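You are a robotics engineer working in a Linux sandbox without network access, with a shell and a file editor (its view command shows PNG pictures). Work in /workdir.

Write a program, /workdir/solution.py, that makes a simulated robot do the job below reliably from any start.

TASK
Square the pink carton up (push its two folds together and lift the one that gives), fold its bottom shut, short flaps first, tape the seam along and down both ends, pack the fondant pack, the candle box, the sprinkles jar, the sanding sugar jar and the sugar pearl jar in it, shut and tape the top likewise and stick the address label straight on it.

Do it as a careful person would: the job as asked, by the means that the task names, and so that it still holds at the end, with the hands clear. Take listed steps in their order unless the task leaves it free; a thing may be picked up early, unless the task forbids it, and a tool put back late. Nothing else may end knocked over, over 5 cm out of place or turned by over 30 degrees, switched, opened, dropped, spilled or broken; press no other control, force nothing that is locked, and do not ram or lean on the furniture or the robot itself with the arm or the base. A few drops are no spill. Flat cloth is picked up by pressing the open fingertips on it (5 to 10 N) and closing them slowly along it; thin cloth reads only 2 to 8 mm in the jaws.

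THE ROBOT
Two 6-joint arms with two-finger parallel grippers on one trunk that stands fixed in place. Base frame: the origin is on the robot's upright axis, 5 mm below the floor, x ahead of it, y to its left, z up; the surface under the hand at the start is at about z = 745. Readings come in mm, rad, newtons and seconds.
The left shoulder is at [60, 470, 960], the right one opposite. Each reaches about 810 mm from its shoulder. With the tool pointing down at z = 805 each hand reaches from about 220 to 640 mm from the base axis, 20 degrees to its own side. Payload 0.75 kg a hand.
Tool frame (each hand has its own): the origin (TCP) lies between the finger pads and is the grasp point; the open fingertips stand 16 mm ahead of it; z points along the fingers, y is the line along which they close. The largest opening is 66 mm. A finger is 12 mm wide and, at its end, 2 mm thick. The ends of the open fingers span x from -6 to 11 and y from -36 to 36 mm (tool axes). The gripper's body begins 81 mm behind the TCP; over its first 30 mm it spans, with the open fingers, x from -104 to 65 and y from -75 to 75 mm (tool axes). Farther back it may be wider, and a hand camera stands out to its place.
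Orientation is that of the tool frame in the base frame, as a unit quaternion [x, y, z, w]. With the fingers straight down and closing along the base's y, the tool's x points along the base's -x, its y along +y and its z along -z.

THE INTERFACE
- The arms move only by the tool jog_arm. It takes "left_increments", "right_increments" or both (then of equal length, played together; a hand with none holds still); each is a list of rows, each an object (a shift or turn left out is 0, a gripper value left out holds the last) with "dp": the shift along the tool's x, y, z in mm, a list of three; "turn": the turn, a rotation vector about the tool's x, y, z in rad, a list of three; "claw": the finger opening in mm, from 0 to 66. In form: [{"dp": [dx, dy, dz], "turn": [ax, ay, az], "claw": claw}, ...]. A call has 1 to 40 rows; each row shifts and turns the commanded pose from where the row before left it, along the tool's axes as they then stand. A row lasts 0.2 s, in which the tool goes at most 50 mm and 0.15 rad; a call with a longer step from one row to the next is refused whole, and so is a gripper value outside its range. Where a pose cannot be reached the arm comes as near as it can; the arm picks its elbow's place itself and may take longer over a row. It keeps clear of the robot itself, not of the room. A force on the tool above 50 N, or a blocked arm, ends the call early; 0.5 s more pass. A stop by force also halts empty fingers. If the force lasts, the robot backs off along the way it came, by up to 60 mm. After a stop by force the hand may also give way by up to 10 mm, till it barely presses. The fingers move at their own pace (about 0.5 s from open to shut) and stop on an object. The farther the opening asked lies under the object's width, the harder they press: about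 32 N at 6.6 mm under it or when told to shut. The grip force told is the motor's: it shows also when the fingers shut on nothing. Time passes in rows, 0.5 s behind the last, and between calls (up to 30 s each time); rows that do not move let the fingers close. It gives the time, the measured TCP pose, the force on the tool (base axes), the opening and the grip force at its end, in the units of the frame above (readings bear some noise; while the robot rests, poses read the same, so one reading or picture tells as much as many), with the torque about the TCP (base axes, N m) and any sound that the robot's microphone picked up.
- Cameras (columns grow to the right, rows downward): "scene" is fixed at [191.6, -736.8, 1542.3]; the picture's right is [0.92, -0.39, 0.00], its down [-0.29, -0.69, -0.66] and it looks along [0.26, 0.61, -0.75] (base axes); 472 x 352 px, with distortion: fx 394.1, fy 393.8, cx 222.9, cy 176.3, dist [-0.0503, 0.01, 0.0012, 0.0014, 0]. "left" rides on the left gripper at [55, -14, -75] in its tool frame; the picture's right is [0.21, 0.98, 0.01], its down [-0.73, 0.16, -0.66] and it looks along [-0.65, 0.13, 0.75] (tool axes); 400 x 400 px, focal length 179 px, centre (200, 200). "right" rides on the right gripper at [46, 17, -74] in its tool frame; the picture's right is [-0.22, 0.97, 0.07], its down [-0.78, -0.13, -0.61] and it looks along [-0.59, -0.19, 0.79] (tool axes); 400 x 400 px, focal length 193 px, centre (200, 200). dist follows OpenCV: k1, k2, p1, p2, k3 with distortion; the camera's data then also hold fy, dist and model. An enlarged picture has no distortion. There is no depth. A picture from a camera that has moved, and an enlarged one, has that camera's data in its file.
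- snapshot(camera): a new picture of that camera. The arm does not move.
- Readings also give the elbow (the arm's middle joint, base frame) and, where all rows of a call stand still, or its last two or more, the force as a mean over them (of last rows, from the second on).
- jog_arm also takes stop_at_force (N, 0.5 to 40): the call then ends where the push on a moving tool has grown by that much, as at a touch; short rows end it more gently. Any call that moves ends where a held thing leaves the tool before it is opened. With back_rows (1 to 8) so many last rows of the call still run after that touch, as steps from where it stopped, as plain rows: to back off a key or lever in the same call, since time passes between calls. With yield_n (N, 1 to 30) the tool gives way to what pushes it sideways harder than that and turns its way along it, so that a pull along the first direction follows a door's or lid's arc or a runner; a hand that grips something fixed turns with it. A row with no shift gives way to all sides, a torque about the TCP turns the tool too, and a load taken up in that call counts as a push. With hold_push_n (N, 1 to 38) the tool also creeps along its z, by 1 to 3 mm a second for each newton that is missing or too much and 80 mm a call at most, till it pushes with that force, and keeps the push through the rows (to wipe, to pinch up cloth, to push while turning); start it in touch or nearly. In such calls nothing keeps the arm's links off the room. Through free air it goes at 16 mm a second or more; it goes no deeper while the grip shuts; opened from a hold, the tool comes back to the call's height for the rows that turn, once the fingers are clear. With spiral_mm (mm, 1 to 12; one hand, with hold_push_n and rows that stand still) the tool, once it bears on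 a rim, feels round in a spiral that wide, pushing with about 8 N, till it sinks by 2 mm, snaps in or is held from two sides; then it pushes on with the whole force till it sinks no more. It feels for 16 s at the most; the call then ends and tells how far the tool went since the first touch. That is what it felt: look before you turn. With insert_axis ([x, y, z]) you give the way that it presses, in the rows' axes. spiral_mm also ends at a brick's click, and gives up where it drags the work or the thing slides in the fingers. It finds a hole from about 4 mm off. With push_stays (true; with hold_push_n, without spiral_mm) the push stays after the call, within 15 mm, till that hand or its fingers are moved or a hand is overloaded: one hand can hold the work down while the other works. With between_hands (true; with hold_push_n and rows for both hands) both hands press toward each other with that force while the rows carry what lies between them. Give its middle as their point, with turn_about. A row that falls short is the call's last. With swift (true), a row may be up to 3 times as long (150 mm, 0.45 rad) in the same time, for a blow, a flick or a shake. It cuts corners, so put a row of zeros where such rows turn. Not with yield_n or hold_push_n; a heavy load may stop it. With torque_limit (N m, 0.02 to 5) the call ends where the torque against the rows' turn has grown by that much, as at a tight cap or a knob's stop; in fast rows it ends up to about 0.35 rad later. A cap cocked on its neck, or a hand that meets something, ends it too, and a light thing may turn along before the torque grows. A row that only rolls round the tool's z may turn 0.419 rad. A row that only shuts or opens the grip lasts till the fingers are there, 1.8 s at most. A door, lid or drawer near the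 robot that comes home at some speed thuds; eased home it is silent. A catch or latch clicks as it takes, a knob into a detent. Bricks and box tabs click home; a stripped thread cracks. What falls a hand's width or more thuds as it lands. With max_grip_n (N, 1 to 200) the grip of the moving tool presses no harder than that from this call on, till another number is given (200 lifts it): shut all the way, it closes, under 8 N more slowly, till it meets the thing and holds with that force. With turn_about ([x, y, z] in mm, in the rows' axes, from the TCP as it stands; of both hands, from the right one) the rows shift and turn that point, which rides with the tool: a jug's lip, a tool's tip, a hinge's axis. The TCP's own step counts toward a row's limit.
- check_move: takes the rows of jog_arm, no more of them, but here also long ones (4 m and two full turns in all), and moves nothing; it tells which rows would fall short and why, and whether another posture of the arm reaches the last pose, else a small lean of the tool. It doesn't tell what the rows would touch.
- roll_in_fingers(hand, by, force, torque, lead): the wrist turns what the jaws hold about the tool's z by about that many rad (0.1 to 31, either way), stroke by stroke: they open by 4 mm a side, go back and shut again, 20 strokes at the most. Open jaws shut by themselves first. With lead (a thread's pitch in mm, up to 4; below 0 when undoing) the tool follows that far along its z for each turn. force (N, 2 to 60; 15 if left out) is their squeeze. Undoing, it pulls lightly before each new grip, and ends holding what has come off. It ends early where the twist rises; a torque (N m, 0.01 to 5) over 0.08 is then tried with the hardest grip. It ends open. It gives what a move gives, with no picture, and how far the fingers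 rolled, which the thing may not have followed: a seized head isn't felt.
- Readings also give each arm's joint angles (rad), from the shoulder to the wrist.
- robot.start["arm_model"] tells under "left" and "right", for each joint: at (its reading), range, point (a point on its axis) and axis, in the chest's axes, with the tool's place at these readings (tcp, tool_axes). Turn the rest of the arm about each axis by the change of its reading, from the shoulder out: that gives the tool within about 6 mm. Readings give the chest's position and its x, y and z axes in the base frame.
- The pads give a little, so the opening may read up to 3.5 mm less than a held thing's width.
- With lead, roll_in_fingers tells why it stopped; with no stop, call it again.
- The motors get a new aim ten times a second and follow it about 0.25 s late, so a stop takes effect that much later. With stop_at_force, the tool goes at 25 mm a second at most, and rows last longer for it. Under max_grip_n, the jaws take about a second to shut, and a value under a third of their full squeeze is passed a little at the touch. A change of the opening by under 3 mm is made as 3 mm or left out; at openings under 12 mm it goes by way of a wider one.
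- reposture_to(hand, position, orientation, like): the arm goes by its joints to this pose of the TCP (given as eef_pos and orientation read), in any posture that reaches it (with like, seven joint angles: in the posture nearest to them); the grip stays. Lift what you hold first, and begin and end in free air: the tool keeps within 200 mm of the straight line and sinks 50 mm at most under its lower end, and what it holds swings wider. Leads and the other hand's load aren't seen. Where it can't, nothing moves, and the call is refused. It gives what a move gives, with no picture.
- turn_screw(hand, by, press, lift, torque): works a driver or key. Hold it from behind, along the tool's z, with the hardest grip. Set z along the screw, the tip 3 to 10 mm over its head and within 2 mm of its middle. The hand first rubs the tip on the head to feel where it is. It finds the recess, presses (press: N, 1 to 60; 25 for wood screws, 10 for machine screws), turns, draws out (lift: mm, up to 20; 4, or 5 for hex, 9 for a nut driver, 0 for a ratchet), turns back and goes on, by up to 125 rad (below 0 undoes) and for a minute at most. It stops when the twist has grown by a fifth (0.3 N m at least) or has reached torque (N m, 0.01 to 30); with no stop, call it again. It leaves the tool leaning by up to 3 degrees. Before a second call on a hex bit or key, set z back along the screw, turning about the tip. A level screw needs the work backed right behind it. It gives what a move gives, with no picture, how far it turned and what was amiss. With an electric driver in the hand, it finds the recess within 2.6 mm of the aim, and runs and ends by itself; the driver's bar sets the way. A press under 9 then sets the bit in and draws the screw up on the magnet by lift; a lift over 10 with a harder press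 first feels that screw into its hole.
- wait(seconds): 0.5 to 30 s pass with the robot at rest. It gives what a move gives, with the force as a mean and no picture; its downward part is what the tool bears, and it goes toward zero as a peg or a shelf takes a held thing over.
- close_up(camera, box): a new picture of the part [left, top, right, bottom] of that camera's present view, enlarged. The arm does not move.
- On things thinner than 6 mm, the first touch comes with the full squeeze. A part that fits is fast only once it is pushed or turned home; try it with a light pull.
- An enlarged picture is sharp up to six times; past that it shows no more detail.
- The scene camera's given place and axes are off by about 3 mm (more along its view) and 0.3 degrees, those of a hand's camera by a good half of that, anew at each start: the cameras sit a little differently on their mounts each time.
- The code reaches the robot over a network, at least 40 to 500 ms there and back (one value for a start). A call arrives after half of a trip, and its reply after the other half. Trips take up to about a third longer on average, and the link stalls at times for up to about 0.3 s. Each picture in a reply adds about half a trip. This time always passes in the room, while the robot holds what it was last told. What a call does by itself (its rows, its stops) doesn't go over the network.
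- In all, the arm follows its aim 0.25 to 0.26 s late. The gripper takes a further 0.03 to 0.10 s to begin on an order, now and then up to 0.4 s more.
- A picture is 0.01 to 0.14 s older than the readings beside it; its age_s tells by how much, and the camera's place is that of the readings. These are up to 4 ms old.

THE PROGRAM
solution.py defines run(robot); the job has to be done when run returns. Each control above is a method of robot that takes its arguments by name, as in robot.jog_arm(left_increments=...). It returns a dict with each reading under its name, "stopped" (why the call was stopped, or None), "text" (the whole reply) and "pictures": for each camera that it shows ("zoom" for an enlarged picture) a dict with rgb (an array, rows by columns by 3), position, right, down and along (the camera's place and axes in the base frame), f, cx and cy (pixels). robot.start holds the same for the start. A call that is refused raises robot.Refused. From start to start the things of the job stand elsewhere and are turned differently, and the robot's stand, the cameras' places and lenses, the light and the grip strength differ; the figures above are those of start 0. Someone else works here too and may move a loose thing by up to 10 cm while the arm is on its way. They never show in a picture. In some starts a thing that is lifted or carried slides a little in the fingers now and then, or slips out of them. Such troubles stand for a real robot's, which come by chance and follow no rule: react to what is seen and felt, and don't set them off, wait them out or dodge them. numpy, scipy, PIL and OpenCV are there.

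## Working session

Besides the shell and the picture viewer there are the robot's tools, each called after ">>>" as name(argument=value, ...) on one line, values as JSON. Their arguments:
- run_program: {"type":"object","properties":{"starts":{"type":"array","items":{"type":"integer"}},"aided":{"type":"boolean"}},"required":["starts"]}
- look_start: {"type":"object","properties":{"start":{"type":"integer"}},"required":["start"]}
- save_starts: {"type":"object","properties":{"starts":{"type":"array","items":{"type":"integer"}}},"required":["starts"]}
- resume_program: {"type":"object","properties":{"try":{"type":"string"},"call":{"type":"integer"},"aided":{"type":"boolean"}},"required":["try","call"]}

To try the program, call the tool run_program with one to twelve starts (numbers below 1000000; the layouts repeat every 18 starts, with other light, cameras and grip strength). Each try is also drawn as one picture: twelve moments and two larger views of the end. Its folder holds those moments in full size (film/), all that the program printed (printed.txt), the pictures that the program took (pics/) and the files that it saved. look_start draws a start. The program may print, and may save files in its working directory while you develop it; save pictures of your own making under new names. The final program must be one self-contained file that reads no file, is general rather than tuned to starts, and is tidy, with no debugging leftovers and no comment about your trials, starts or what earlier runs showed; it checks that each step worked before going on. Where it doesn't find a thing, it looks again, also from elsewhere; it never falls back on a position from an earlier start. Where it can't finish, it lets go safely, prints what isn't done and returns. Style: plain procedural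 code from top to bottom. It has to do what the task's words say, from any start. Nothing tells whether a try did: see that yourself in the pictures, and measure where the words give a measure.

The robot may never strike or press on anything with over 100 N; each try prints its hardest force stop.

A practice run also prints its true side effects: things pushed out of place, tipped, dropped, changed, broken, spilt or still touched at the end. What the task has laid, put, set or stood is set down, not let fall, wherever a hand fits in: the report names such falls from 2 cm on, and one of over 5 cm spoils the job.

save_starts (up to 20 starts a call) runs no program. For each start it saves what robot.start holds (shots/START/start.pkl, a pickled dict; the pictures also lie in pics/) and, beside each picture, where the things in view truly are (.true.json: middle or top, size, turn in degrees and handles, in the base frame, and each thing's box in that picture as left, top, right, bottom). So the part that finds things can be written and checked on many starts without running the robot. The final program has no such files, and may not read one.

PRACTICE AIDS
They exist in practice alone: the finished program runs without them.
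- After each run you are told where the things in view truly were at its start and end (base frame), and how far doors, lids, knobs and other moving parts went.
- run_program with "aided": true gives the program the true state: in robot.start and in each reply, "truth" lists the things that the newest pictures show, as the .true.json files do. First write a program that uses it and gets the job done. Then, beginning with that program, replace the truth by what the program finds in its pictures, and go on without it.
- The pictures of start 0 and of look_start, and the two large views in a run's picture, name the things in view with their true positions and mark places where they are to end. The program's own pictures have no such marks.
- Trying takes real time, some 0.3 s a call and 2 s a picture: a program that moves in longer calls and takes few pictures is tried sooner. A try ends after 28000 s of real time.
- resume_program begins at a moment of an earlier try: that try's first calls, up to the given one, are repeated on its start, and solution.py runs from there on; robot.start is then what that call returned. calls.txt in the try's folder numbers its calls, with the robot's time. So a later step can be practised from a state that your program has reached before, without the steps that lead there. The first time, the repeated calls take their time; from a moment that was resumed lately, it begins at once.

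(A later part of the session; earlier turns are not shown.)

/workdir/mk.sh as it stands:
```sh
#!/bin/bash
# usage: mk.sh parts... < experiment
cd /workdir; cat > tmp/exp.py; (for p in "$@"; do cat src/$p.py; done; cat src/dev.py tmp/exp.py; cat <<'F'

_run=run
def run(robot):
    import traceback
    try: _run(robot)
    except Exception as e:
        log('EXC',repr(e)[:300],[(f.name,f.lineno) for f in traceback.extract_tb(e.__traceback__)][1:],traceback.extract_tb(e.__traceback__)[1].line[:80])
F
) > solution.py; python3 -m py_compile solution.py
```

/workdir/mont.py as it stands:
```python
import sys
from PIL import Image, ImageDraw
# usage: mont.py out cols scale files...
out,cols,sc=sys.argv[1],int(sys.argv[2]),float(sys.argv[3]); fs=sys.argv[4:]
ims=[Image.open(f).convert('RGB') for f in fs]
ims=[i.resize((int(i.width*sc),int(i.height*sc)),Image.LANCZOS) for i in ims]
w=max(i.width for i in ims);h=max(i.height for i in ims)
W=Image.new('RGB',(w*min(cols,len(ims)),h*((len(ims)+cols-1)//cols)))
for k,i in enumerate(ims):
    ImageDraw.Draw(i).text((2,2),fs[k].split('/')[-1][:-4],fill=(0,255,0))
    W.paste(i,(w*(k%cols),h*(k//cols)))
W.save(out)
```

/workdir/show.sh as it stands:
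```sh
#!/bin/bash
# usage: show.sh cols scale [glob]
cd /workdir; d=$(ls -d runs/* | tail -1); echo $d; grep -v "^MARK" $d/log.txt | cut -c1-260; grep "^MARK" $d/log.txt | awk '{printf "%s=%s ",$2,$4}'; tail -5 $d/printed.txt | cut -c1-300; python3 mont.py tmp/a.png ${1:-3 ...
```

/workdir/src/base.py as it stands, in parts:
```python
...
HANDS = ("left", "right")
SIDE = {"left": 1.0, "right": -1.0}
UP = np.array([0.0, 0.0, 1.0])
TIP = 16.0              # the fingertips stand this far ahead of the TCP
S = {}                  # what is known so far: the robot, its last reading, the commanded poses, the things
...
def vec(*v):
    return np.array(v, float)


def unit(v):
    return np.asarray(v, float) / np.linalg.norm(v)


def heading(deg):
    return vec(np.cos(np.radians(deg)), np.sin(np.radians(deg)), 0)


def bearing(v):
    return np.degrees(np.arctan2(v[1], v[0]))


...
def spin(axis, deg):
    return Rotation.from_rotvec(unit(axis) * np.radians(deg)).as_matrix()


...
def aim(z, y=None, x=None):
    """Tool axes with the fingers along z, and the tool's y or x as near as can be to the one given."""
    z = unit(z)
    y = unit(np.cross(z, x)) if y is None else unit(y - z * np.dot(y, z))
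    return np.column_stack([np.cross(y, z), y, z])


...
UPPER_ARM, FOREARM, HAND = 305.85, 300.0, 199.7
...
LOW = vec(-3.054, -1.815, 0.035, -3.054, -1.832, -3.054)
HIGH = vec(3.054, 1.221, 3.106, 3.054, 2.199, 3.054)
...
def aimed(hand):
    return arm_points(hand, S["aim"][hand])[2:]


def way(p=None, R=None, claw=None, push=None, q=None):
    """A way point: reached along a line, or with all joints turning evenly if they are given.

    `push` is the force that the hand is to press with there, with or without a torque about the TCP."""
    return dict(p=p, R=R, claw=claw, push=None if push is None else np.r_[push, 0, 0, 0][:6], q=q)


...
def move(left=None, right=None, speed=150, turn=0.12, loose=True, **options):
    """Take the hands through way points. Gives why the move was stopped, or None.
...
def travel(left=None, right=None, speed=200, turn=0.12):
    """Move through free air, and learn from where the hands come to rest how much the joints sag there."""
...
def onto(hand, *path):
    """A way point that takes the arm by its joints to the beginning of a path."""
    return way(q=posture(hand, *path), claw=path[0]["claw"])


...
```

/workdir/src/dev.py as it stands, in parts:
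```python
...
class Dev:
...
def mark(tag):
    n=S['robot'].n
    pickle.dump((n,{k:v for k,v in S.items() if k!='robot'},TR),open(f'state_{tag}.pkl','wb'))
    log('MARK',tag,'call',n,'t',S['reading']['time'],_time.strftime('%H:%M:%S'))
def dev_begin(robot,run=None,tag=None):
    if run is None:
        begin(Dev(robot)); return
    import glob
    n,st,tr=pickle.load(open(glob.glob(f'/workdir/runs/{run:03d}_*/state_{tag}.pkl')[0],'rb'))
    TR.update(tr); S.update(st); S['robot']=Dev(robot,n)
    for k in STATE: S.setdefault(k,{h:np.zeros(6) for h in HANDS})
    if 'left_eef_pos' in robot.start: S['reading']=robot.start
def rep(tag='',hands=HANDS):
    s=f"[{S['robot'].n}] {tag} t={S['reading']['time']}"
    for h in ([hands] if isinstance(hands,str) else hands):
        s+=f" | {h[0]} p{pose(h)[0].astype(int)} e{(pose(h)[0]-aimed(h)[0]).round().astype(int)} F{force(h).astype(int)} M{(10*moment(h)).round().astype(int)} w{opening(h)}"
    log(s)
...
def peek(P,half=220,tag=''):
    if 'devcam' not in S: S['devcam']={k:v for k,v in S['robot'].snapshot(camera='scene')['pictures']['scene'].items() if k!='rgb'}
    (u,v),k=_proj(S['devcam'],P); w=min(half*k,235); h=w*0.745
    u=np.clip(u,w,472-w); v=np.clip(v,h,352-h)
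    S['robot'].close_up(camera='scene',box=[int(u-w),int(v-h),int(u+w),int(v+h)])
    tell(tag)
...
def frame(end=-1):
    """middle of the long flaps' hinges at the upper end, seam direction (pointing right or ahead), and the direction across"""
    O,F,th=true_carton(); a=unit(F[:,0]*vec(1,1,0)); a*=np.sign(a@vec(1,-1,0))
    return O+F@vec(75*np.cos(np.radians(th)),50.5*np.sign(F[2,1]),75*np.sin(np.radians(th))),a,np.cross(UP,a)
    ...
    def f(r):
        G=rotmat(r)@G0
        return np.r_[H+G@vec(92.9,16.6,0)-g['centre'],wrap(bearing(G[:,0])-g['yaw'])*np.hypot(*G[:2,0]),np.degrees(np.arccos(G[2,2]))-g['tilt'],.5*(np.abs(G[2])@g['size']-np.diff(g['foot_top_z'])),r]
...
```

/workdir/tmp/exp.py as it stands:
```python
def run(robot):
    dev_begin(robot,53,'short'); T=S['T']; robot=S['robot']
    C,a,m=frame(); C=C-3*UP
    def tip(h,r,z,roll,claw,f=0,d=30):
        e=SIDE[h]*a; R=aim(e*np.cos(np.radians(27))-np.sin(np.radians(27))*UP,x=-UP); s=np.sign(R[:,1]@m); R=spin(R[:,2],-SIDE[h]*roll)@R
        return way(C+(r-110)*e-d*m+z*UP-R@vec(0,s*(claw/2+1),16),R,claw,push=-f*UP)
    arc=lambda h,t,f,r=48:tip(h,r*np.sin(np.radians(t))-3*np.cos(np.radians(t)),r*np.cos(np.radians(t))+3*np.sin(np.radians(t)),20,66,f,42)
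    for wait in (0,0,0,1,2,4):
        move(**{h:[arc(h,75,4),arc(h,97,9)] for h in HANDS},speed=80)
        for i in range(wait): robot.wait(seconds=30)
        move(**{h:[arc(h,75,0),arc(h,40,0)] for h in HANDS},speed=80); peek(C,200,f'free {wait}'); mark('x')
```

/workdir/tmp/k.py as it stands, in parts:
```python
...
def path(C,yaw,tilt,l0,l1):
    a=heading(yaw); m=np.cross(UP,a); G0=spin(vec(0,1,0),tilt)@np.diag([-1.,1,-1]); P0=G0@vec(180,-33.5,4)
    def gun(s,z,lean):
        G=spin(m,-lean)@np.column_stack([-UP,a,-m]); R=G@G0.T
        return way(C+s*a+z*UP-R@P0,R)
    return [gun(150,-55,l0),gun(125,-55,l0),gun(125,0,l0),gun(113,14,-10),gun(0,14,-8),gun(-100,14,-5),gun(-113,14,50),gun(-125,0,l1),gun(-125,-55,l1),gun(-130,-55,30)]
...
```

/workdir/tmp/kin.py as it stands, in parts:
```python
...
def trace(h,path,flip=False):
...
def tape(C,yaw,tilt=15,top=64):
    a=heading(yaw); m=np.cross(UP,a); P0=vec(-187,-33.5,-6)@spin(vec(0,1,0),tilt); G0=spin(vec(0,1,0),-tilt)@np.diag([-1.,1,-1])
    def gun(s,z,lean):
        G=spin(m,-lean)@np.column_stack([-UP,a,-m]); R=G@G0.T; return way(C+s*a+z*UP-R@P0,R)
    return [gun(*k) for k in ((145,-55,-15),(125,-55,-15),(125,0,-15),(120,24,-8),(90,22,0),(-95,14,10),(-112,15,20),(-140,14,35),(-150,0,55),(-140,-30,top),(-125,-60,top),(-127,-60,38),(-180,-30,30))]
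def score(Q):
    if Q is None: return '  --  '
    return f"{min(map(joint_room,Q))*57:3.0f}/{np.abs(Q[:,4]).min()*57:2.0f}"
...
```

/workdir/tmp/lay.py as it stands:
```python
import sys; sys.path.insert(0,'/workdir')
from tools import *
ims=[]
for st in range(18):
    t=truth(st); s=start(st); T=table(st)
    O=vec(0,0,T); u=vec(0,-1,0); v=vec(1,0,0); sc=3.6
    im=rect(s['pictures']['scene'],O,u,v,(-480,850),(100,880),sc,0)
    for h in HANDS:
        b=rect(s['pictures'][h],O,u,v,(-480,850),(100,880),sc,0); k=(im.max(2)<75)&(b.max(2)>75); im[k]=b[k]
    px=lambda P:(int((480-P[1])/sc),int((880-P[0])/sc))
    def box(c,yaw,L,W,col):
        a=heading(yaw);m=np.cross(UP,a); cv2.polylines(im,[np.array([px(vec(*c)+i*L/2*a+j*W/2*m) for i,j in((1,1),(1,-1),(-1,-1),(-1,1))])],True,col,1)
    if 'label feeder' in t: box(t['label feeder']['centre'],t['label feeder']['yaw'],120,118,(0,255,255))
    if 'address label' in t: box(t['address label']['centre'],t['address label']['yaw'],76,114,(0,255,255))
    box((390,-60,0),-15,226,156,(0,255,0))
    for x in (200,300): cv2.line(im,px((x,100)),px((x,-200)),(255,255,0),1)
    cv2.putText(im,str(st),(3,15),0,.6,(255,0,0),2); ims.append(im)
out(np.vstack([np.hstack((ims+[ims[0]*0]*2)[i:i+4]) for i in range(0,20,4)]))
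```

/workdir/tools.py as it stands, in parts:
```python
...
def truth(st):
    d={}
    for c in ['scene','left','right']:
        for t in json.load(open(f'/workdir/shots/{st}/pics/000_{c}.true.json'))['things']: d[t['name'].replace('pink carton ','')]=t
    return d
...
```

```bash
cd /workdir; cat tmp/kin.py; cat tmp/flip_splay.py tmp/pack.py; python3 tmp/lay.py
```

```text
import sys; sys.path.insert(0,'/workdir')
from tools import *
def trace(h,path,flip=False):
    q=joints_for(h,path[0]['p'],path[0]['R'],vec(0,0,1.5,0,1.5,0))
    if q is None: return None
    if (q[4]<0)!=flip: q=wrap(q*vec(1,1,1,1,-1,1)+np.pi*vec(0,0,0,1,0,1),2*np.pi)
    Q=[q]
    for w0,w1 in zip(path,path[1:]):
        tw=rotvec(w0['R'].T@w1['R']); n=int(max(np.linalg.norm(w1['p']-w0['p'])/15,np.linalg.norm(tw)/.1))+1
        for k in range(1,n+1):
            q=joints_for(h,w0['p']+(w1['p']-w0['p'])*k/n,w0['R']@rotmat(tw*k/n),Q[-1])
            if q is None: return None
            Q.append(q)
    return np.array(Q)
def tape(C,yaw,tilt=15,top=64):
    a=heading(yaw); m=np.cross(UP,a); P0=vec(-187,-33.5,-6)@spin(vec(0,1,0),tilt); G0=spin(vec(0,1,0),-tilt)@np.diag([-1.,1,-1])
    def gun(s,z,lean):
        G=spin(m,-lean)@np.column_stack([-UP,a,-m]); R=G@G0.T; return way(C+s*a+z*UP-R@P0,R)
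    return [gun(*k) for k in ((145,-55,-15),(125,-55,-15),(125,0,-15),(120,24,-8),(90,22,0),(-95,14,10),(-112,15,20),(-140,14,35),(-150,0,55),(-140,-30,top),(-125,-60,top),(-127,-60,38),(-180,-30,30))]
def score(Q):
    if Q is None: return '  --  '
    return f"{min(map(joint_room,Q))*57:3.0f}/{np.abs(Q[:,4]).min()*57:2.0f}"
if __name__=='__main__':
    R=recs(43); print([np.delete(R[n][3]['right_joint angles'],2) for n in (134,136,140,148)])
    for z in (915,842):
      for tilt in (15,30):
        print('z',z,'tilt',tilt)
        for yaw in (15,0,-15,-30):
            print(yaw,' | '.join(' '.join(score(trace('right',tape(vec(x,y,z),yaw,tilt))) for y in (-160,-100,-40,20)) for x in (350,390,430)))
def run(robot):
    dev_begin(robot,44,'returned'); T=S['T']; robot=S['robot']
    C,a,m=frame(); K=C-66*UP; W=vec(410,-185,0)
    def hold(h,t,tilt,z,gap=0,f=0):
        pitch=tilt*(45 if h=='left' else 8)
        Q=spin(m,-t); e=-SIDE[h]*m; R=Q@aim(e*np.cos(np.radians(pitch))-UP*np.sin(np.radians(pitch)),x=a if h=='left' else UP); k=K+(W-K)*t/180
        return way(vec(k[0],k[1],z)-(78+gap)*e-TIP*R[:,2],R,0 if h=='left' else 66,push=f*e)
    w={h:[hold(h,0,1,K[2],40),hold(h,0,1,K[2]),hold(h,0,1,K[2],0,10),hold(h,0,0,T+200,0,10)]+[hold(h,t,0,T+200,0,10) for t in range(30,181,30)]+[hold(h,180,-1,T+110,0,10),hold(h,180,-1,T+66,0,10)] for h in HANDS}
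    travel(**{h:onto(h,hold(h,0,1,K[2]+80,70),*w[h]) for h in HANDS}); travel(**{h:w[h][0] for h in HANDS})
    for i,j in ((1,4),(4,10),(10,12)):
        log(move(**{h:w[h][i:j] for h in HANDS},speed=80,turn=.1)); rep(); peek((K+W+K[2]*UP)/2,280)
    move(**{h:[hold(h,180,-1,T+70),hold(h,180,-1,T+90,60)] for h in HANDS}); peek(W+850*UP,200); mark('upright')
    travel(**{h:way(aimed(h)[0]+120*UP) for h in HANDS})
    for kind in ('long','short'):
        C,a,m=frame()
        def drag(h,t,f=0,r=48):
            o,half,dz=(SIDE[h]*m,75,0) if kind=='long' else (-SIDE[h]*a,110,-3.5)
            R=aim(-UP-(m-.4*a if h=='left' else -.6*m),x=-UP); s,c=np.sin(np.radians(t)),np.cos(np.radians(t))
            return way(C+(half+r*s-4*c)*o+(dz+r*c+3*s)*UP-TIP*R[:,2],R,0,push=f*(c*o-s*UP))
        w={h:[drag(h,*k) for k in ((-40,0,70),(-10,1,55),(30,3),(60,5),(80,6),(100,8))] for h in HANDS}
        travel(**{h:onto(h,dict(w[h][0],p=w[h][0]['p']+45*UP),*w[h]) for h in HANDS}); travel(**{h:w[h][0] for h in HANDS}); rep(); peek(C,220)
        log(move(**w,speed=60)); rep(); peek(C,220)
        move(**{h:[drag(h,60),way(drag(h,60)['p']+70*UP)] for h in HANDS},speed=80); peek(C,220); mark(kind)

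def run(robot):
    dev_begin(robot,51,'short'); T=S['T']; robot=S['robot']
    C,a,m=frame(); X=vec(325,40,0)
    park={'right':way(vec(380,-200,1000),aim(-UP,x=-m),66),'left':way(vec(330,260,1000),aim(-UP,x=m),66)}
    travel(**{h:onto(h,park[h]) for h in HANDS})
    for P,yaw,hgt,wid,grip,(s,d,z) in (((306,216),5,31,45,5,(-42,0,0)),((445,245),86,25,43,6,(-42,0,31)),((462,351),0,67,44,15,(60,-36,0)),((292,340),0,67,44,15,(60,36,0)),((368,320),0,67,44,15,(16,0,0))):
        C,a,m=frame(); g=hgt-(6 if hgt>50 else 2)
        p=vec(*P,T+g); x=heading(yaw); x*=np.sign(x@(vec(60,470,0)-p)); R=aim(-UP,x=x)
        travel(left=[onto('left',way(p+130*UP,R,66),way(p,R)),way(p+40*UP)]); move(left=way(p),speed=80)
        move(left=[way(claw=0)]+[way()]*5,max_grip_n=grip); rep('grip','left'); x=X+(T+g)*UP
        travel(left=[way(p+90*UP),onto('left',way(x+90*UP,aim(-UP,x=m))),way(x+25*UP)]); move(left=way(x-2*UP),speed=60); rep('relay','left')
        move(left=[way(claw=66),way(),way(x+90*UP),onto('left',park['left'])]); R=aim(-UP,x=-m)
        travel(right=[onto('right',way(x+(190-g)*UP-60*m,R,66)),way(x+40*UP)]); move(right=way(x),speed=80)
        move(right=[way(claw=0)]+[way()]*5,max_grip_n=grip); rep('grip','right')
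        q=C+s*a+d*m; q[2]=T+6+z+g
        if s==16: R=aim(-UP,x=-a)
        travel(right=[way(x+80*UP),way(x+175*UP-70*m),way(q+(170-z)*UP,R),way(q+(85-z)*UP)])
        move(right=way(q),speed=60); rep('put','right'); peek(C,200)
        move(right=[way(claw=wid+8),way(),way(q+(190-z)*UP)],speed=100,max_grip_n=200); mark(f'c{robot.n}')
    robot.snapshot(camera='right'); tell(); mark('packed'); C,a,m=frame()
    def erect(h,t,f=0,r=55):
        o=SIDE[h]*m; R=aim(-o-.45*UP,x=-UP); s,c=np.sin(np.radians(t)),np.cos(np.radians(t))
        return way(C+(78+r*s+2*c)*o+(r*c-3*s)*UP-TIP*R[:,2],R,50,push=-f*o)
    w={h:[erect(h,*k) for k in ((75,0,100),(55,1),(25,3),(0,4),(-20,5))] for h in HANDS}
    travel(**{h:[onto(h,dict(w[h][0],p=w[h][0]['p']+90*UP),*w[h]),w[h][0]] for h in HANDS}); move(**w,speed=60,max_grip_n=200); rep(); peek(C,200)
    move(**{h:[erect(h,20),way(erect(h,30)['p']+90*UP)] for h in HANDS}); peek(C,200); mark('erect')
```

View /workdir/tmp/a.png

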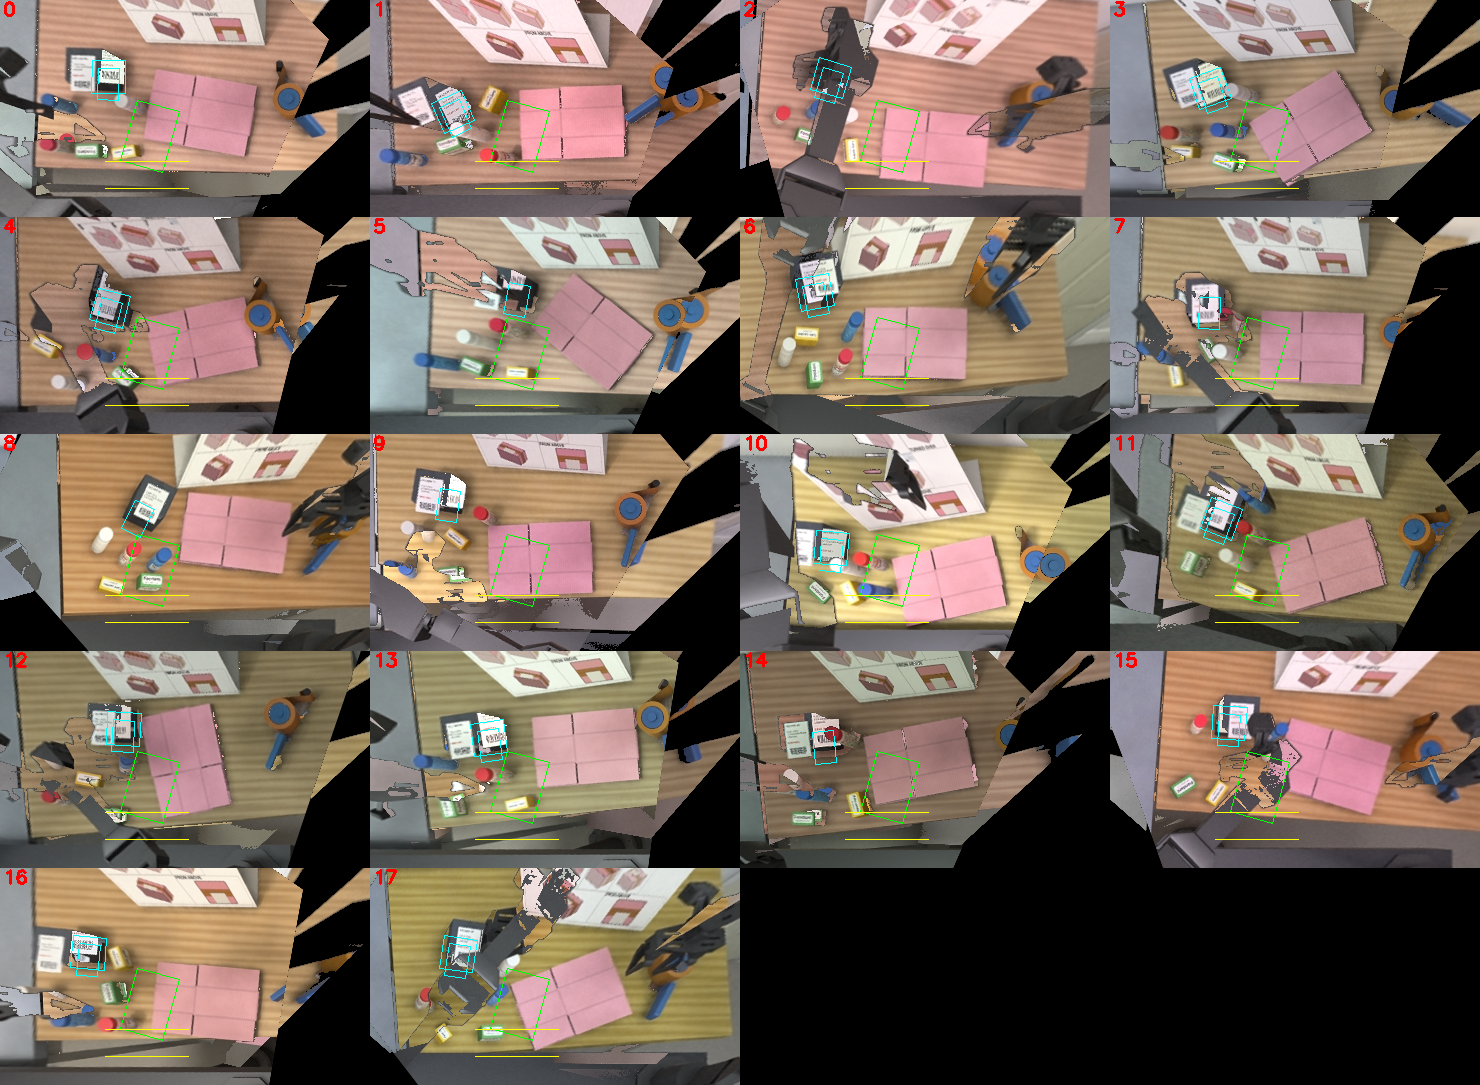

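```bash
cd /workdir; cat > tmp/k2.py <<'E'
import sys; sys.path.insert(0,'/workdir/tmp')
from kin import *
def reach(h,path): return max(np.linalg.norm(w['p']-HAND*w['R'][:,2]-vec(60,470*SIDE[h],960)) for w in path)
def sc(h,path):
    Q=trace(h,path); j='' if Q is None else np.argmin(np.minimum(Q-LOW,HIGH-Q).min(0))+1
    return f"{score(Q)}q{j} {reach(h,path):3.0f}"
def fork(C,yaw,pitch=27):
    a=heading(yaw); m=np.cross(UP,a)
    def tip(r,z,roll,claw,d=30):
        R=aim(a*np.cos(np.radians(pitch))-np.sin(np.radians(pitch))*UP,x=-UP); R=spin(R[:,2],roll)@R
        return way(C+(r-110)*a+d*m+z*UP-R@vec(0,-(claw/2+1),16),R)
    return [tip(*k) for k in((30,60,20,66),(47,-4,20,66),(47,-7,90,38),(-30,18,90,66))]
def flip(K,yaw,T=739):
    a=heading(yaw); m=np.cross(UP,a)
    def hold(h,t,tilt,z,gap=0):
        pitch=tilt*(45 if h=='left' else 8)
        Q=spin(m,-t); e=-SIDE[h]*m; R=Q@aim(e*np.cos(np.radians(pitch))-UP*np.sin(np.radians(pitch)),x=a if h=='left' else UP)
        return way(vec(K[0],K[1],z)-(78+gap)*e-TIP*R[:,2],R)
    return {h:[hold(h,0,1,T+110,40),hold(h,0,1,T+110),hold(h,0,0,T+200)]+[hold(h,t,0,T+200) for t in range(30,181,30)]+[hold(h,180,-1,T+110),hold(h,180,-1,T+54)] for h in HANDS}
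if __name__=='__main__':
  for x,y in ((400,-185),(430,-185),(400,-150),(430,-150),(430,-220)):
    print(x,y)
    for yaw in (-10,-15,-20,-25,-30,-40):
        print('  ',yaw,'tape',' ; '.join(sc('right',tape(vec(x,y,z),yaw,t)) for t in (15,30) for z in (915,842)),'fork',sc('left',fork(vec(x,y,912),yaw)),'flip',*[sc(h,p) for h,p in flip((x,y),yaw).items()])
E
python3 tmp/k2.py
```

```text
400 -185
   -10 tape  17/66q3 521 ;  15/81q2 523 ;  20/83q2 516 ;  10/89q2 524 fork   8/64q2 595 flip -219/48q6 574   1/80q6 320
   -15 tape  11/61q4 500 ;  11/79q4 502 ;  23/83q2 496 ;  12/89q5 505 fork  15/57q2 576 flip -212/56q6 590  -4/79q6 298
   -20 tape   1/58q4 478 ;   1/78q4 480 ;  16/82q4 475 ;  14/89q5 484 fork  20/50q2 559 flip   --  q 608  -8/80q6 277
   -25 tape  -7/56q4 455 ;  -7/76q4 457 ;   8/79q4 454 ;   9/89q4 464 fork  24/44q2 543 flip   --  q 626 -12/81q6 257
   -30 tape -15/55q4 431 ; -14/74q4 434 ;   1/76q4 432 ;   1/90q4 442 fork  27/37q2 529 flip   --  q 645 -15/83q6 240
   -40 tape -29/55q4 383 ; -26/72q4 386 ; -12/71q4 388 ; -12/85q4 399 fork  31/24q2 507 flip   --  q 685 -15/84q6 214
430 -185
   -10 tape  18/70q2 551 ;  10/79q2 553 ;  14/81q2 545 ;   5/86q2 553 fork   4/62q2 601 flip -213/53q6 594   6/79q6 348
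   -15 tape  20/64q4 530 ;  14/77q2 532 ;  18/80q2 525 ;   9/86q2 534 fork  13/55q2 583 flip   --  q 611   1/78q6 325
   -20 tape  10/60q4 507 ;   9/76q4 510 ;  21/80q2 505 ;  12/86q2 514 fork  18/48q2 566 flip   --  q 629  -3/78q6 303
   -25 tape   1/57q4 485 ;   0/75q4 487 ;  14/79q4 484 ;  14/86q4 493 fork  22/41q2 551 flip   --  q 647  -7/79q6 283
   -30 tape  -7/55q4 461 ;  -7/73q4 464 ;   6/76q4 462 ;   6/87q4 472 fork  25/34q2 538 flip   --  q 667 -10/80q6 265
   -40 tape -23/54q4 413 ; -21/70q4 416 ;  -7/71q4 418 ;  -7/84q4 428 fork  29/21q2 518 flip   --  q 706 -12/81q6 236
400 -150
   -10 tape  19/64q4 527 ;  15/77q2 529 ;  18/80q2 523 ;   9/86q2 531 fork  19/61q2 561 flip -223/46q6 548   1/78q6 322
   -15 tape   9/59q4 504 ;   8/76q4 506 ;  20/80q4 502 ;  12/86q2 511 fork  24/54q2 542 flip -217/53q6 565  -4/78q6 300
   -20 tape  -0/57q4 482 ;  -1/75q4 484 ;  13/79q4 481 ;  13/86q4 490 fork  27/48q2 525 flip -210/60q6 583  -7/79q6 280
   -25 tape  -9/55q4 458 ;  -8/73q4 460 ;   5/76q4 459 ;   6/87q4 469 fork  30/42q2 509 flip -202/70q6 602 -10/80q6 262
   -30 tape -16/55q4 434 ; -15/71q4 437 ;  -1/73q4 437 ;  -1/87q4 447 fork  33/35q2 496 flip   --  q 621 -12/80q6 247
   -40 tape -30/54q4 385 ; -28/69q4 388 ; -13/68q4 392 ; -13/81q4 403 fork  36/23q2 475 flip   --  q 661 -10/81q6 227
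430 -150
   -10 tape  17/66q2 556 ;   9/75q2 558 ;  13/77q2 552 ;   3/82q2 560 fork  18/59q2 567 flip -217/51q6 569   6/77q6 349
   -15 tape  16/62q4 534 ;  13/74q2 536 ;  17/77q2 531 ;   7/83q2 540 fork  22/52q2 549 flip -211/59q6 587   2/76q6 327
   -20 tape   7/58q4 511 ;   6/73q4 513 ;  18/77q4 510 ;  11/83q2 519 fork  26/45q2 533 flip   --  q 605  -2/76q6 306
   -25 tape  -1/56q4 488 ;  -2/72q4 490 ;  10/76q4 489 ;  11/83q4 498 fork  29/39q2 518 flip   --  q 624  -6/77q6 288
   -30 tape -10/54q4 464 ;  -9/70q4 466 ;   4/73q4 466 ;   4/84q4 476 fork  31/33q2 505 flip   --  q 643  -8/78q6 271
   -40 tape -25/53q4 415 ; -23/67q4 418 ;  -9/67q4 421 ;  -9/80q4 432 fork  34/20q2 486 flip   --  q 685  -9/78q6 248
430 -220
   -10 tape  14/73q3 548 ;  10/82q2 550 ;  15/84q2 541 ;   6/89q2 549 fork   --  q 635 flip   --  q 620   6/81q6 349
   -15 tape  17/67q3 527 ;  14/81q2 529 ;  19/83q2 522 ;   9/88q2 530 fork   --  q 617 flip   --  q 636   2/80q6 326
   -20 tape  14/62q4 506 ;  14/79q4 508 ;  22/83q2 502 ;  12/88q2 511 fork   5/52q2 600 flip   --  q 654  -3/79q6 304
   -25 tape   4/58q4 484 ;   3/78q4 486 ;  18/82q4 481 ;  14/89q5 491 fork  12/44q2 584 flip   --  q 672  -7/79q6 283
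   -30 tape  -5/56q4 461 ;  -5/76q4 464 ;  10/79q4 460 ;  10/89q4 470 fork  17/37q2 571 flip   --  q 691 -11/81q6 263
   -40 tape -20/55q4 414 ; -19/73q4 417 ;  -4/74q4 417 ;  -4/89q4 427 fork  22/23q2 550 flip   --  q 731 -15/83q6 230
```

```bash
cd /workdir; cat > src/flaps.py <<'E'


# ---------------------------------------------------------------- the flaps

def on_flap(box, flap, angle, radius, R, along=0.0, face=1, press=0.0, claw=0, finger=0):
    """A way point with the fingertips on a flap that is folded in by `angle`, on its outer (1) or inner (-1) face.

    `along` is the place along the hinge, ahead or to the left; `finger` picks one fingertip of an open hand."""
    C, a, m = box
    out, side, hinge = {"near": (-a, m, C - 111.5 * a - 3.5 * UP), "far": (a, m, C + 111.5 * a - 3.5 * UP),
                        "left": (m, a, C + 76.5 * m), "right": (-m, a, C - 76.5 * m)}[flap]
    s, c = np.sin(np.radians(angle)), np.cos(np.radians(angle))
    normal = face * (c * out + s * UP)
    tip = hinge + along * side + radius * (c * UP - s * out) + 3 * normal
    return way(tip - R @ vec(0, finger * (claw / 2 + 1), TIP), R, claw, -press * normal)


def raised(point, by):
    return dict(point, p=point["p"] + (by * UP if np.isscalar(by) else by), push=None)


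def slant(direction, pitch):
    return unit(direction) * np.cos(np.radians(pitch)) - UP * np.sin(np.radians(pitch))


def set_carton(place, yaw):
    C, a, m = see_carton()
    R, p, by = aim(0.3 * a - UP, x=-a), C - 76.5 * m + 55 * UP, yaw - bearing(a)
    swing = [way(C + (vec(*place, C[2]) - C) * t + spin(UP, by * t) @ (p - C), spin(UP, by * t) @ R) for t in np.linspace(0, 1, 6)]
    travel(right=onto("right", way(p + 60 * UP, R, 50), *swing))
    move(right=[way(p, R), way(claw=0), way()] + swing + [way(), way(claw=40), way(), raised(swing[-1], 70)], speed=80, turn=0.08)


def splay(kind, most):
    box = C, a, m = see_carton()
    arcs = {}
    for hand, flap in zip(HANDS, kind):
        R = aim(-UP - (m - 0.4 * a if hand == "left" else -0.6 * m), x=-UP)
        arcs[hand] = [on_flap(box, flap, angle, radius, R, face=-1, press=press) for angle, radius, press in
                      ((40, 70, 0), (10, 55, 1), (-0.3 * most, 48, 3), (-0.6 * most, 48, 4), (-0.8 * most, 48, 5), (-most, 48, 6), (-0.5 * most, 52, 0))]
    travel(**{hand: [onto(hand, raised(arc[0], 45), *arc), arc[0]] for hand, arc in arcs.items()})
    move(**{hand: arc[1:] + [raised(arc[-1], 70)] for hand, arc in arcs.items()}, speed=70)


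def erect():
    box = C, a, m = see_carton()
    arcs = {}
    for hand in HANDS:
        R = aim(-SIDE[hand] * m - 0.45 * UP, x=-UP)
        arcs[hand] = [on_flap(box, hand, angle, radius, R, press=press, claw=50) for angle, radius, press in
                      ((-75, 100, 0), (-55, 55, 1), (-25, 55, 3), (6, 55, 4), (-40, 60, 0))]
    travel(**{hand: [onto(hand, raised(arc[0], 90), *arc), arc[0]] for hand, arc in arcs.items()})
    move(**{hand: arc[1:] + [raised(arc[-1], 130)] for hand, arc in arcs.items()}, speed=70)


def short_flaps(start):
    box = C, a, m = S["box"] = see_carton()
    fork = spin(slant(a, 30), 15) @ aim(slant(a, 30), x=-UP)
    poke = aim(0.25 * m - UP, x=m)
    steps = ((start - 25, 65 - start / 2, 0), (start, 55, 1), (0, 48, 2), (25, 48, 3), (50, 48, 3), (75, 48, 4), (97, 48, 8))
    near = [on_flap(box, "near", angle, radius, fork, 35, 1, press, 66, -1) for angle, radius, press in steps]
    far = [on_flap(box, "far", angle, radius, poke, 35, 1, press) for angle, radius, press in steps]
    travel(left=[onto("left", raised(near[0], 70), *near), near[0]], right=[onto("right", raised(far[0], 70), *far), far[0]])
    rep(); peek(C, 240)
    move(left=near[1:], right=far[1:], speed=60)
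    rep(); peek(C, 240); mark('short')
    poke = aim(0.15 * m - UP, x=m)
    move(right=[raised(far[-2], 0), raised(far[-3], 8), raised(on_flap(box, "far", 50, 48, poke, -10), 8)]
         + [on_flap(box, "far", angle, 48, poke, -10, 1, press) for angle, press in ((75, 3), (97, 8))], speed=80)
    rep(); peek(C, 240)
    move(left=[on_flap(box, "near", 97, 47, spin(slant(a, 30), roll) @ aim(slant(a, 30), x=-UP), 30, 1, 10, claw, -1)
               for roll, claw in ((50, 66), (80, 54))], speed=40)
    rep(); peek(C, 240); mark('fork')


def long_flaps():
    box = C, a, m = S["box"]
    R = aim(m - UP, x=-UP)
    arc = [on_flap(box, "right", angle, radius, R, 30, 1, press) for angle, radius, press in
           ((-35, 65, 0), (0, 55, 2), (25, 55, 4), (50, 55, 6), (70, 55, 8), (90, 50, 16))]
    travel(right=[way(aimed("right")[0] + 110 * UP), onto("right", raised(arc[0], 70), *arc), arc[0]])
    peek(C, 240)
    move(right=arc[1:], speed=60)
    rep(); peek(C, 240); mark('right')
    p, R = aimed("left")
    move(left=[way(p + 5 * UP, claw=66), way(p - 80 * a + 15 * UP)], speed=60)
    rep(); peek(C, 240); mark('out')
E
cat >> src/dev.py <<'E'
def see_carton():
    peek(S.get('near',vec(410,-170,840)),260); C,a,m=frame(); S['near']=C
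    return C,a,m
E
./mk.sh base flaps <<'E'
def run(robot):
    dev_begin(robot,51,'long'); T=S['T']; robot=S['robot']
    splay(('near','far'),70); erect(); set_carton((415,-165),-15); mark('set')
    short_flaps(-35); long_flaps()
E
python3 dry.py 51 177
```

```text
dry ok
```

>>> resume_program(try="051_start6", call=177, aided=true)

```text
start 6: the program ran to its end; ended at 372 s after 24 calls; force stops 0; side effects: order carton right top is still touched; order carton back top is still touched; order carton front top is still touched; picture: runs/057_start6/film.png
truly, at the start (base frame, mm): pink carton middle [432.0, -75.0, 740.0], turned -91.0 degrees; fondant pack middle [306.0, 216.0, 754.0], turned 5.0 degrees; pink carton inside top [387.0, -74.0, 817.0], turned -91.0 degrees; candle box middle [445.0, 245.0, 751.0], turned 86.0 degrees; sprinkles jar middle [333.0, 128.0, 772.0], turned -109.0 degrees; sanding sugar jar middle [458.0, 92.0, 772.0], turned 113.0 degrees; sugar pearl jar middle [368.0, 320.0, 772.0], turned 46.0 degrees; address label middle [582.0, 206.0, 813.0], turned -80.0 degrees; pink carton left bottom flap middle [348.0, -38.0, 747.0], turned to 0.0 degrees (shut 90.0, open 0.0); pink carton front bottom flap middle [343.0, -73.0, 740.0], turned to 0.0 degrees (shut 90.0, open 0.0); pink carton back bottom flap middle [339.0, -223.0, 749.0], turned to 0.0 degrees (shut 90.0, open 0.0); pink carton left wall middle [433.0, -40.0, 747.0], turned to 2.0 degrees (shut 90.0, open 0.0); pink carton back wall middle [428.0, -225.0, 749.0], turned to 178.0 degrees (shut 90.0, open 0.0); pink carton left top flap middle [518.0, -42.0, 747.0], turned to 0.0 degrees (shut 90.0, open 0.0); pink carton front top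 flap middle [521.0, -78.0, 740.0], turned to 0.0 degrees (shut 90.0, open 0.0); label feeder middle [608.0, 210.0, 776.0], turned -80.0 degrees
truly, at the end (base frame, mm): pink carton middle [323.0, -185.0, 806.0], turned -172.0 degrees; fondant pack middle [306.0, 216.0, 754.0], turned 5.0 degrees; candle box middle [445.0, 245.0, 751.0], turned 86.0 degrees; sprinkles jar middle [292.0, 340.0, 772.0], turned -108.0 degrees; sanding sugar jar middle [462.0, 351.0, 772.0], turned 113.0 degrees; sugar pearl jar middle [368.0, 320.0, 772.0], turned 46.0 degrees; address label middle [582.0, 206.0, 813.0], turned -80.0 degrees; pink carton front top flap middle [310.0, -217.0, 882.0], turned to -41.4 degrees (shut 90.0, open 0.0); pink carton right top flap middle [154.0, -136.0, 839.0], turned to -62.1 degrees (shut 90.0, open 0.0); pink carton back top flap middle [274.0, -8.0, 884.0], turned to -58.0 degrees (shut 90.0, open 0.0); pink carton right wall middle [201.0, -124.0, 784.0], turned to 87.4 degrees (shut 90.0, open 0.0); pink carton back wall middle [294.0, -34.0, 813.0], turned to 92.6 degrees (shut 90.0, open 0.0); pink carton front bottom flap middle [329.0, -143.0, 759.0], turned to 90.1 degrees (shut 90.0, open 0.0); pink carton back bottom flap middle [311.0, -68.0, 762.0], turned to 90.1 degrees (shut 90.0, open 0.0); pink carton left bottom flap middle [390.0, -97.0, 780.0], turned to 89.8 degrees (shut 90.0, open 0.0); pink carton left wall middle [417.0, -95.0, 835.0], turned to 87.4 degrees (shut 90.0, open 0.0)
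truly, parts that move: pink carton left bottom flap turns from 90 (shut) to 0 (open) degrees: 0 at the start, 0 to 89.9 on the way, 89.8 at the end; pink carton front bottom flap turns from 90 (shut) to 0 (open) degrees: 0 at the start, 0 to 90.2 on the way, 90.1 at the end; pink carton back bottom flap turns from 90 (shut) to 0 (open) degrees: 0 at the start, 0 to 90.2 on the way, 90.1 at the end; pink carton left wall turns from 90 (shut) to 0 (open) degrees: 2 at the start, 2 to 87.4 on the way, 87.4 at the end; pink carton back wall turns from 90 (shut) to 0 (open) degrees: 178 at the start, 92.6 to 178 on the way, 92.6 at the end; pink carton left top flap turns from 90 (shut) to 0 (open) degrees: 0 at the start, -32.9 to 0 on the way, -30.5 at the end; pink carton front top flap turns from 90 (shut) to 0 (open) degrees: 0 at the start, -52.7 to 0 on the way, -41.4 at the end; pink carton right wall turns from 90 (shut) to 0 (open) degrees: 87.4 at the start, 87.4 to 87.4 on the way, 87.4 at the end
```

```bash
cd /workdir; ./show.sh 4 0.75
```

```text
runs/057_start6
[178]  TRUE bbf=90 fbf=90 lbf=90 btf=-53 ftf=-53 ltf=-0 rtf=0 bw=93 lw=87 rw=87 carton:[ 390 -254  791] y169 t90
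[181]  TRUE bbf=90 lbf=90 btf=-53 ftf=-53 ltf=-33 rtf=-31 bw=93 lw=87 rw=87 carton:[ 388 -249  791] y170 t90 inside:[ 400 -173  746] y170 tNone
[184]  TRUE bbf=90 fbf=90 lbf=90 btf=-41 ftf=-41 ltf=-32 rtf=-29 bw=93 lw=87 carton:[ 288 -243  791] y160 t90 inside:[ 314 -171  746] y160 tNone
[187]  TRUE bbf=90 fbf=90 lbf=90 btf=-41 ftf=-44 ltf=-32 rtf=-29 bw=93 lw=87 carton:[ 288 -243  791] y160 t90 inside:[ 314 -171  746] y160 tNone
[188]  t=348.4 | l p[154 -37 889] e[0 0 0] F[ 0 -3  3] M[1 0 1] w65.9 | r p[ 491 -207  884] e[0 0 0] F[1 1 4] M[-1  0 -1] w0.0
[189]  TRUE bbf=90 lbf=90 btf=-53 ftf=-44 ltf=-32 rtf=-30 bw=93 lw=87 rw=87 carton:[ 311 -203  791] y-174 t90 inside:[ 302 -126  746] y-174 tNone
  [190] left hand out of reach, approached as far as the arm can: row 15 (row 15: the arm would meet the robot's body; short by 4.0 mm and 0.0 rad)
[190]  t=352.5 | l p[267 -88 851] e[0 0 0] F[ 0  8 10] M[4 3 1] w65.9 | r p[ 375 -166  840] e[0 0 0] F[0 1 4] M[-1  1  0] w0.0
[191]  TRUE fbf=90 lbf=90 btf=-69 ftf=-45 ltf=-30 rtf=-36 bw=93 lw=87 rw=87 carton:[ 331 -208  806] y-170 t92 inside:[ 325 -133  759] y-170 tNone
[192]  t=355.8 | l p[266 -88 848] e[ 0  0 -3] F[ 0  5 10] M[3 8 0] w65.9 | r p[ 375 -196  851] e[9 7 1] F[-4 -2 30] M[-2  4 -1] w0.0
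[193]  TRUE bbf=90 fbf=90 btf=-92 ftf=-46 ltf=-30 rtf=-49 bw=93 lw=87 rw=87 carton:[ 324 -208  791] y-170 t90 inside:[ 310 -132  746] y-170 tNone
  [194] left hand out of reach, approached as far as the arm can: row 3 (row 3: the arm would meet the robot's body; short by 4.0 mm and 0.105 rad)
[194]  t=357.4 | l p[265 -96 850] e[0 0 0] F[0 7 9] M[-1  8  5] w65.8 | r p[ 375 -195  851] e[0 0 0] F[-4 -2 30] M[-2  3 -1] w0.0
[195]  TRUE bbf=90 fbf=90 btf=-84 ftf=-46 ltf=-30 rtf=-57 bw=93 lw=87 rw=87 carton:[ 324 -207  791] y-170 t90 inside:[ 310 -131  746] y-170 tNone
[197]  TRUE bbf=90 fbf=90 lbf=90 btf=-78 ftf=-46 rtf=-48 bw=93 lw=87 rw=87 carton:[ 323 -209  798] y-172 t90 inside:[ 318 -133  753] y-172 tNone
[198]  t=368.6 | l p[264 -94 845] e[-1  2 -5] F[1 5 6] M[ 0  6 -3] w65.9 | r p[ 324 -229  840] e[ -2 -13 -14] F[ -1 -10  23] M[ 6 20 10] w0.0
[199]  TRUE bbf=90 fbf=90 lbf=90 btf=-74 ftf=-30 ltf=-30 rtf=-47 bw=93 lw=87 rw=87 carton:[ 339 -189  804] y-166 t91
[200]  t=371.2 | l p[200 -66 859] e[11  3 -6] F[  5 -11   0] M[ 0  2 -1] w65.5 | r p[ 315 -231  828] e[-11 -15 -27] F[0 0 3] M[2 2 1] w0.0
[201]  TRUE bbf=90 fbf=90 lbf=90 btf=-58 ftf=-41 ltf=-30 rtf=-62 bw=93 lw=87 rw=87 carton:[ 323 -185  806] y-172 t87
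set=186 short=191 fork=195 right=199 out=201 
```

View /workdir/tmp/a.png

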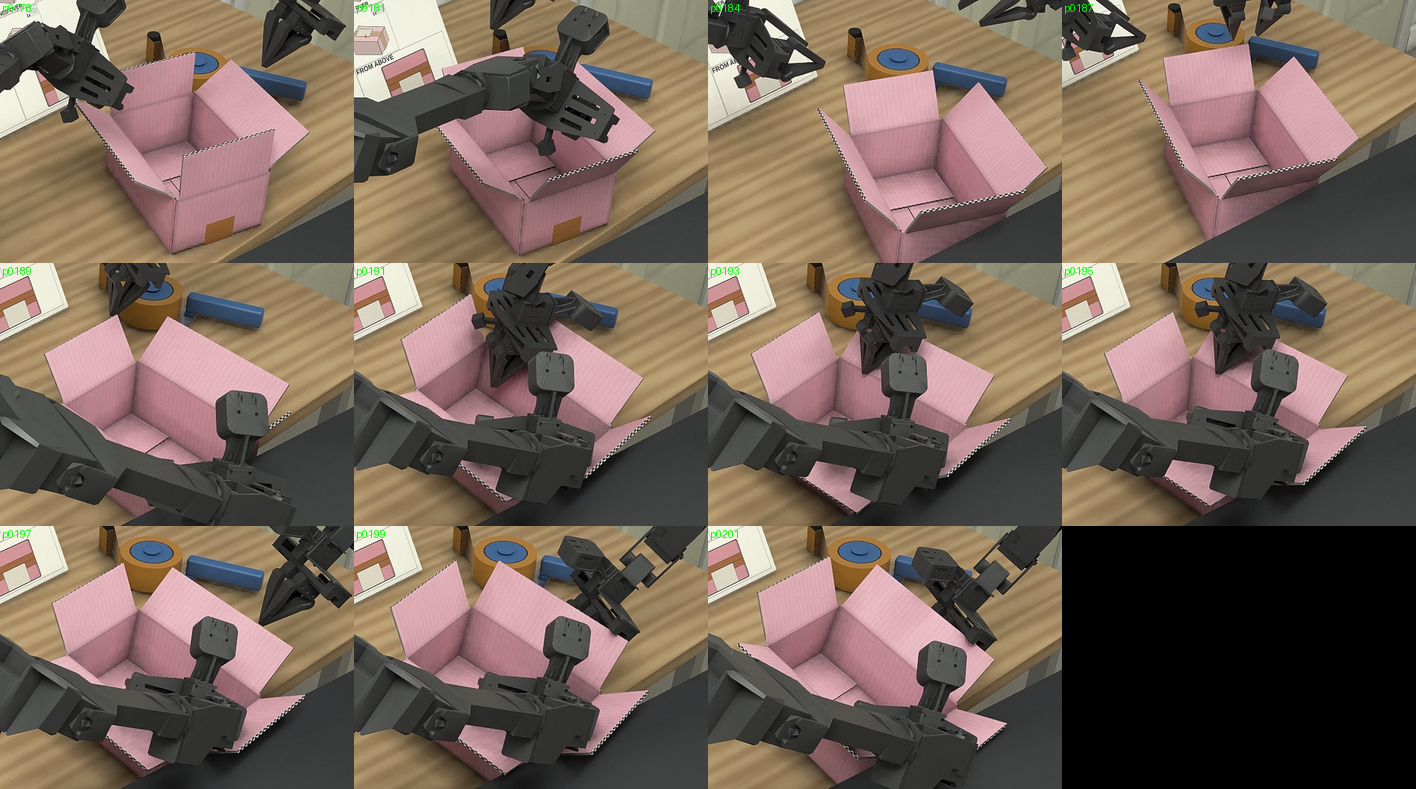

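```bash
cd /workdir; ls runs/057*/film; tail -26 runs/057*/calls.txt | head -10 | cut -c1-150; cat mont.py; python3 mont.py tmp/a.png 3 0.6 $(ls runs/057*/film/* | head -6)
```

```text
00_272s.png
01_294s.png
02_294s.png
03_309s.png
04_309s.png
05_328s.png
06_328s.png
07_348s.png
08_348s.png
09_369s.png
10_369s.png
11_372s.png
176 311.9 s jog_arm
177 312.1 s close_up
178 312.4 s close_up
179 314.6 s jog_arm
180 319.1 s jog_arm
181 319.3 s close_up
182 322.8 s jog_arm
183 328.3 s jog_arm
184 328.5 s close_up
185 334.7 s jog_arm
import sys
from PIL import Image, ImageDraw
# usage: mont.py out cols scale files...
out,cols,sc=sys.argv[1],int(sys.argv[2]),float(sys.argv[3]); fs=sys.argv[4:]
ims=[Image.open(f).convert('RGB') for f in fs]
ims=[i.resize((int(i.width*sc),int(i.height*sc)),Image.LANCZOS) for i in ims]
w=max(i.width for i in ims);h=max(i.height for i in ims)
W=Image.new('RGB',(w*min(cols,len(ims)),h*((len(ims)+cols-1)//cols)))
for k,i in enumerate(ims):
    ImageDraw.Draw(i).text((2,2),fs[k].split('/')[-1][:-4],fill=(0,255,0))
    W.paste(i,(w*(k%cols),h*(k//cols)))
W.save(out)
```

View /workdir/tmp/a.png

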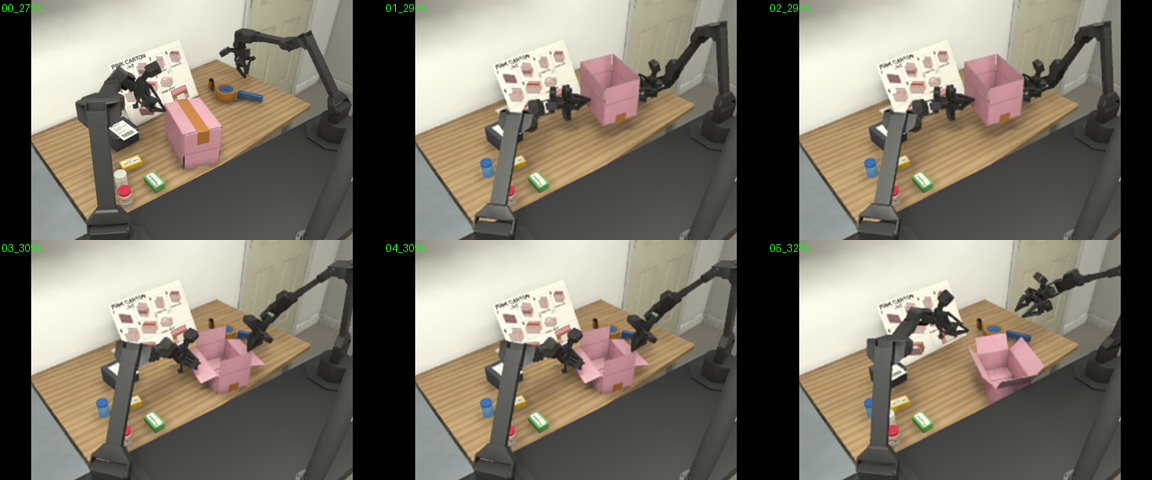

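```bash
cd /workdir; cat > tmp/g.py <<'E'
import sys; sys.path.insert(0,'/workdir')
from tools import *
W=vec(415,-165,0); a=heading(-15); m=np.cross(UP,a)
for st in range(18):
    t=truth(st); s=''
    for k,v in t.items():
        if k.split()[-1] in('jar','box','pack','feeder'):
            p=vec(*v['centre'])-W; s+=f" {k[:2] if 'jar' not in k else 'j'}({p@a:.0f},{p@m:.0f})"
    c=t['pink carton']; f=t.get('label feeder') or t['address label']
    print(st,np.array(c['centre'][:2]).astype(int),int(c['yaw']),s,np.array(f['centre'][:2]).astype(int),int(f['yaw']))
E
python3 tmp/g.py
```

```text
Traceback (most recent call last):
  File "/workdir/tmp/g.py", line 9, in <module>
    c=t['pink carton']; f=t.get('label feeder') or t['address label']
      ~^^^^^^^^^^^^^^^
KeyError: 'pink carton'
```

```bash
cd /workdir; sed -i "s/c=t\['pink carton'\]/c=t.get('pink carton') or t['inside']/; s/t\['address label'\]/t.get('address label',c)/" tmp/g.py; python3 tmp/g.py
```

```text
Traceback (most recent call last):
  File "/workdir/tmp/g.py", line 10, in <module>
    print(st,np.array(c['centre'][:2]).astype(int),int(c['yaw']),s,np.array(f['centre'][:2]).astype(int),int(f['yaw']))
                      ~^^^^^^^^^^
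KeyError: 'centre'
```

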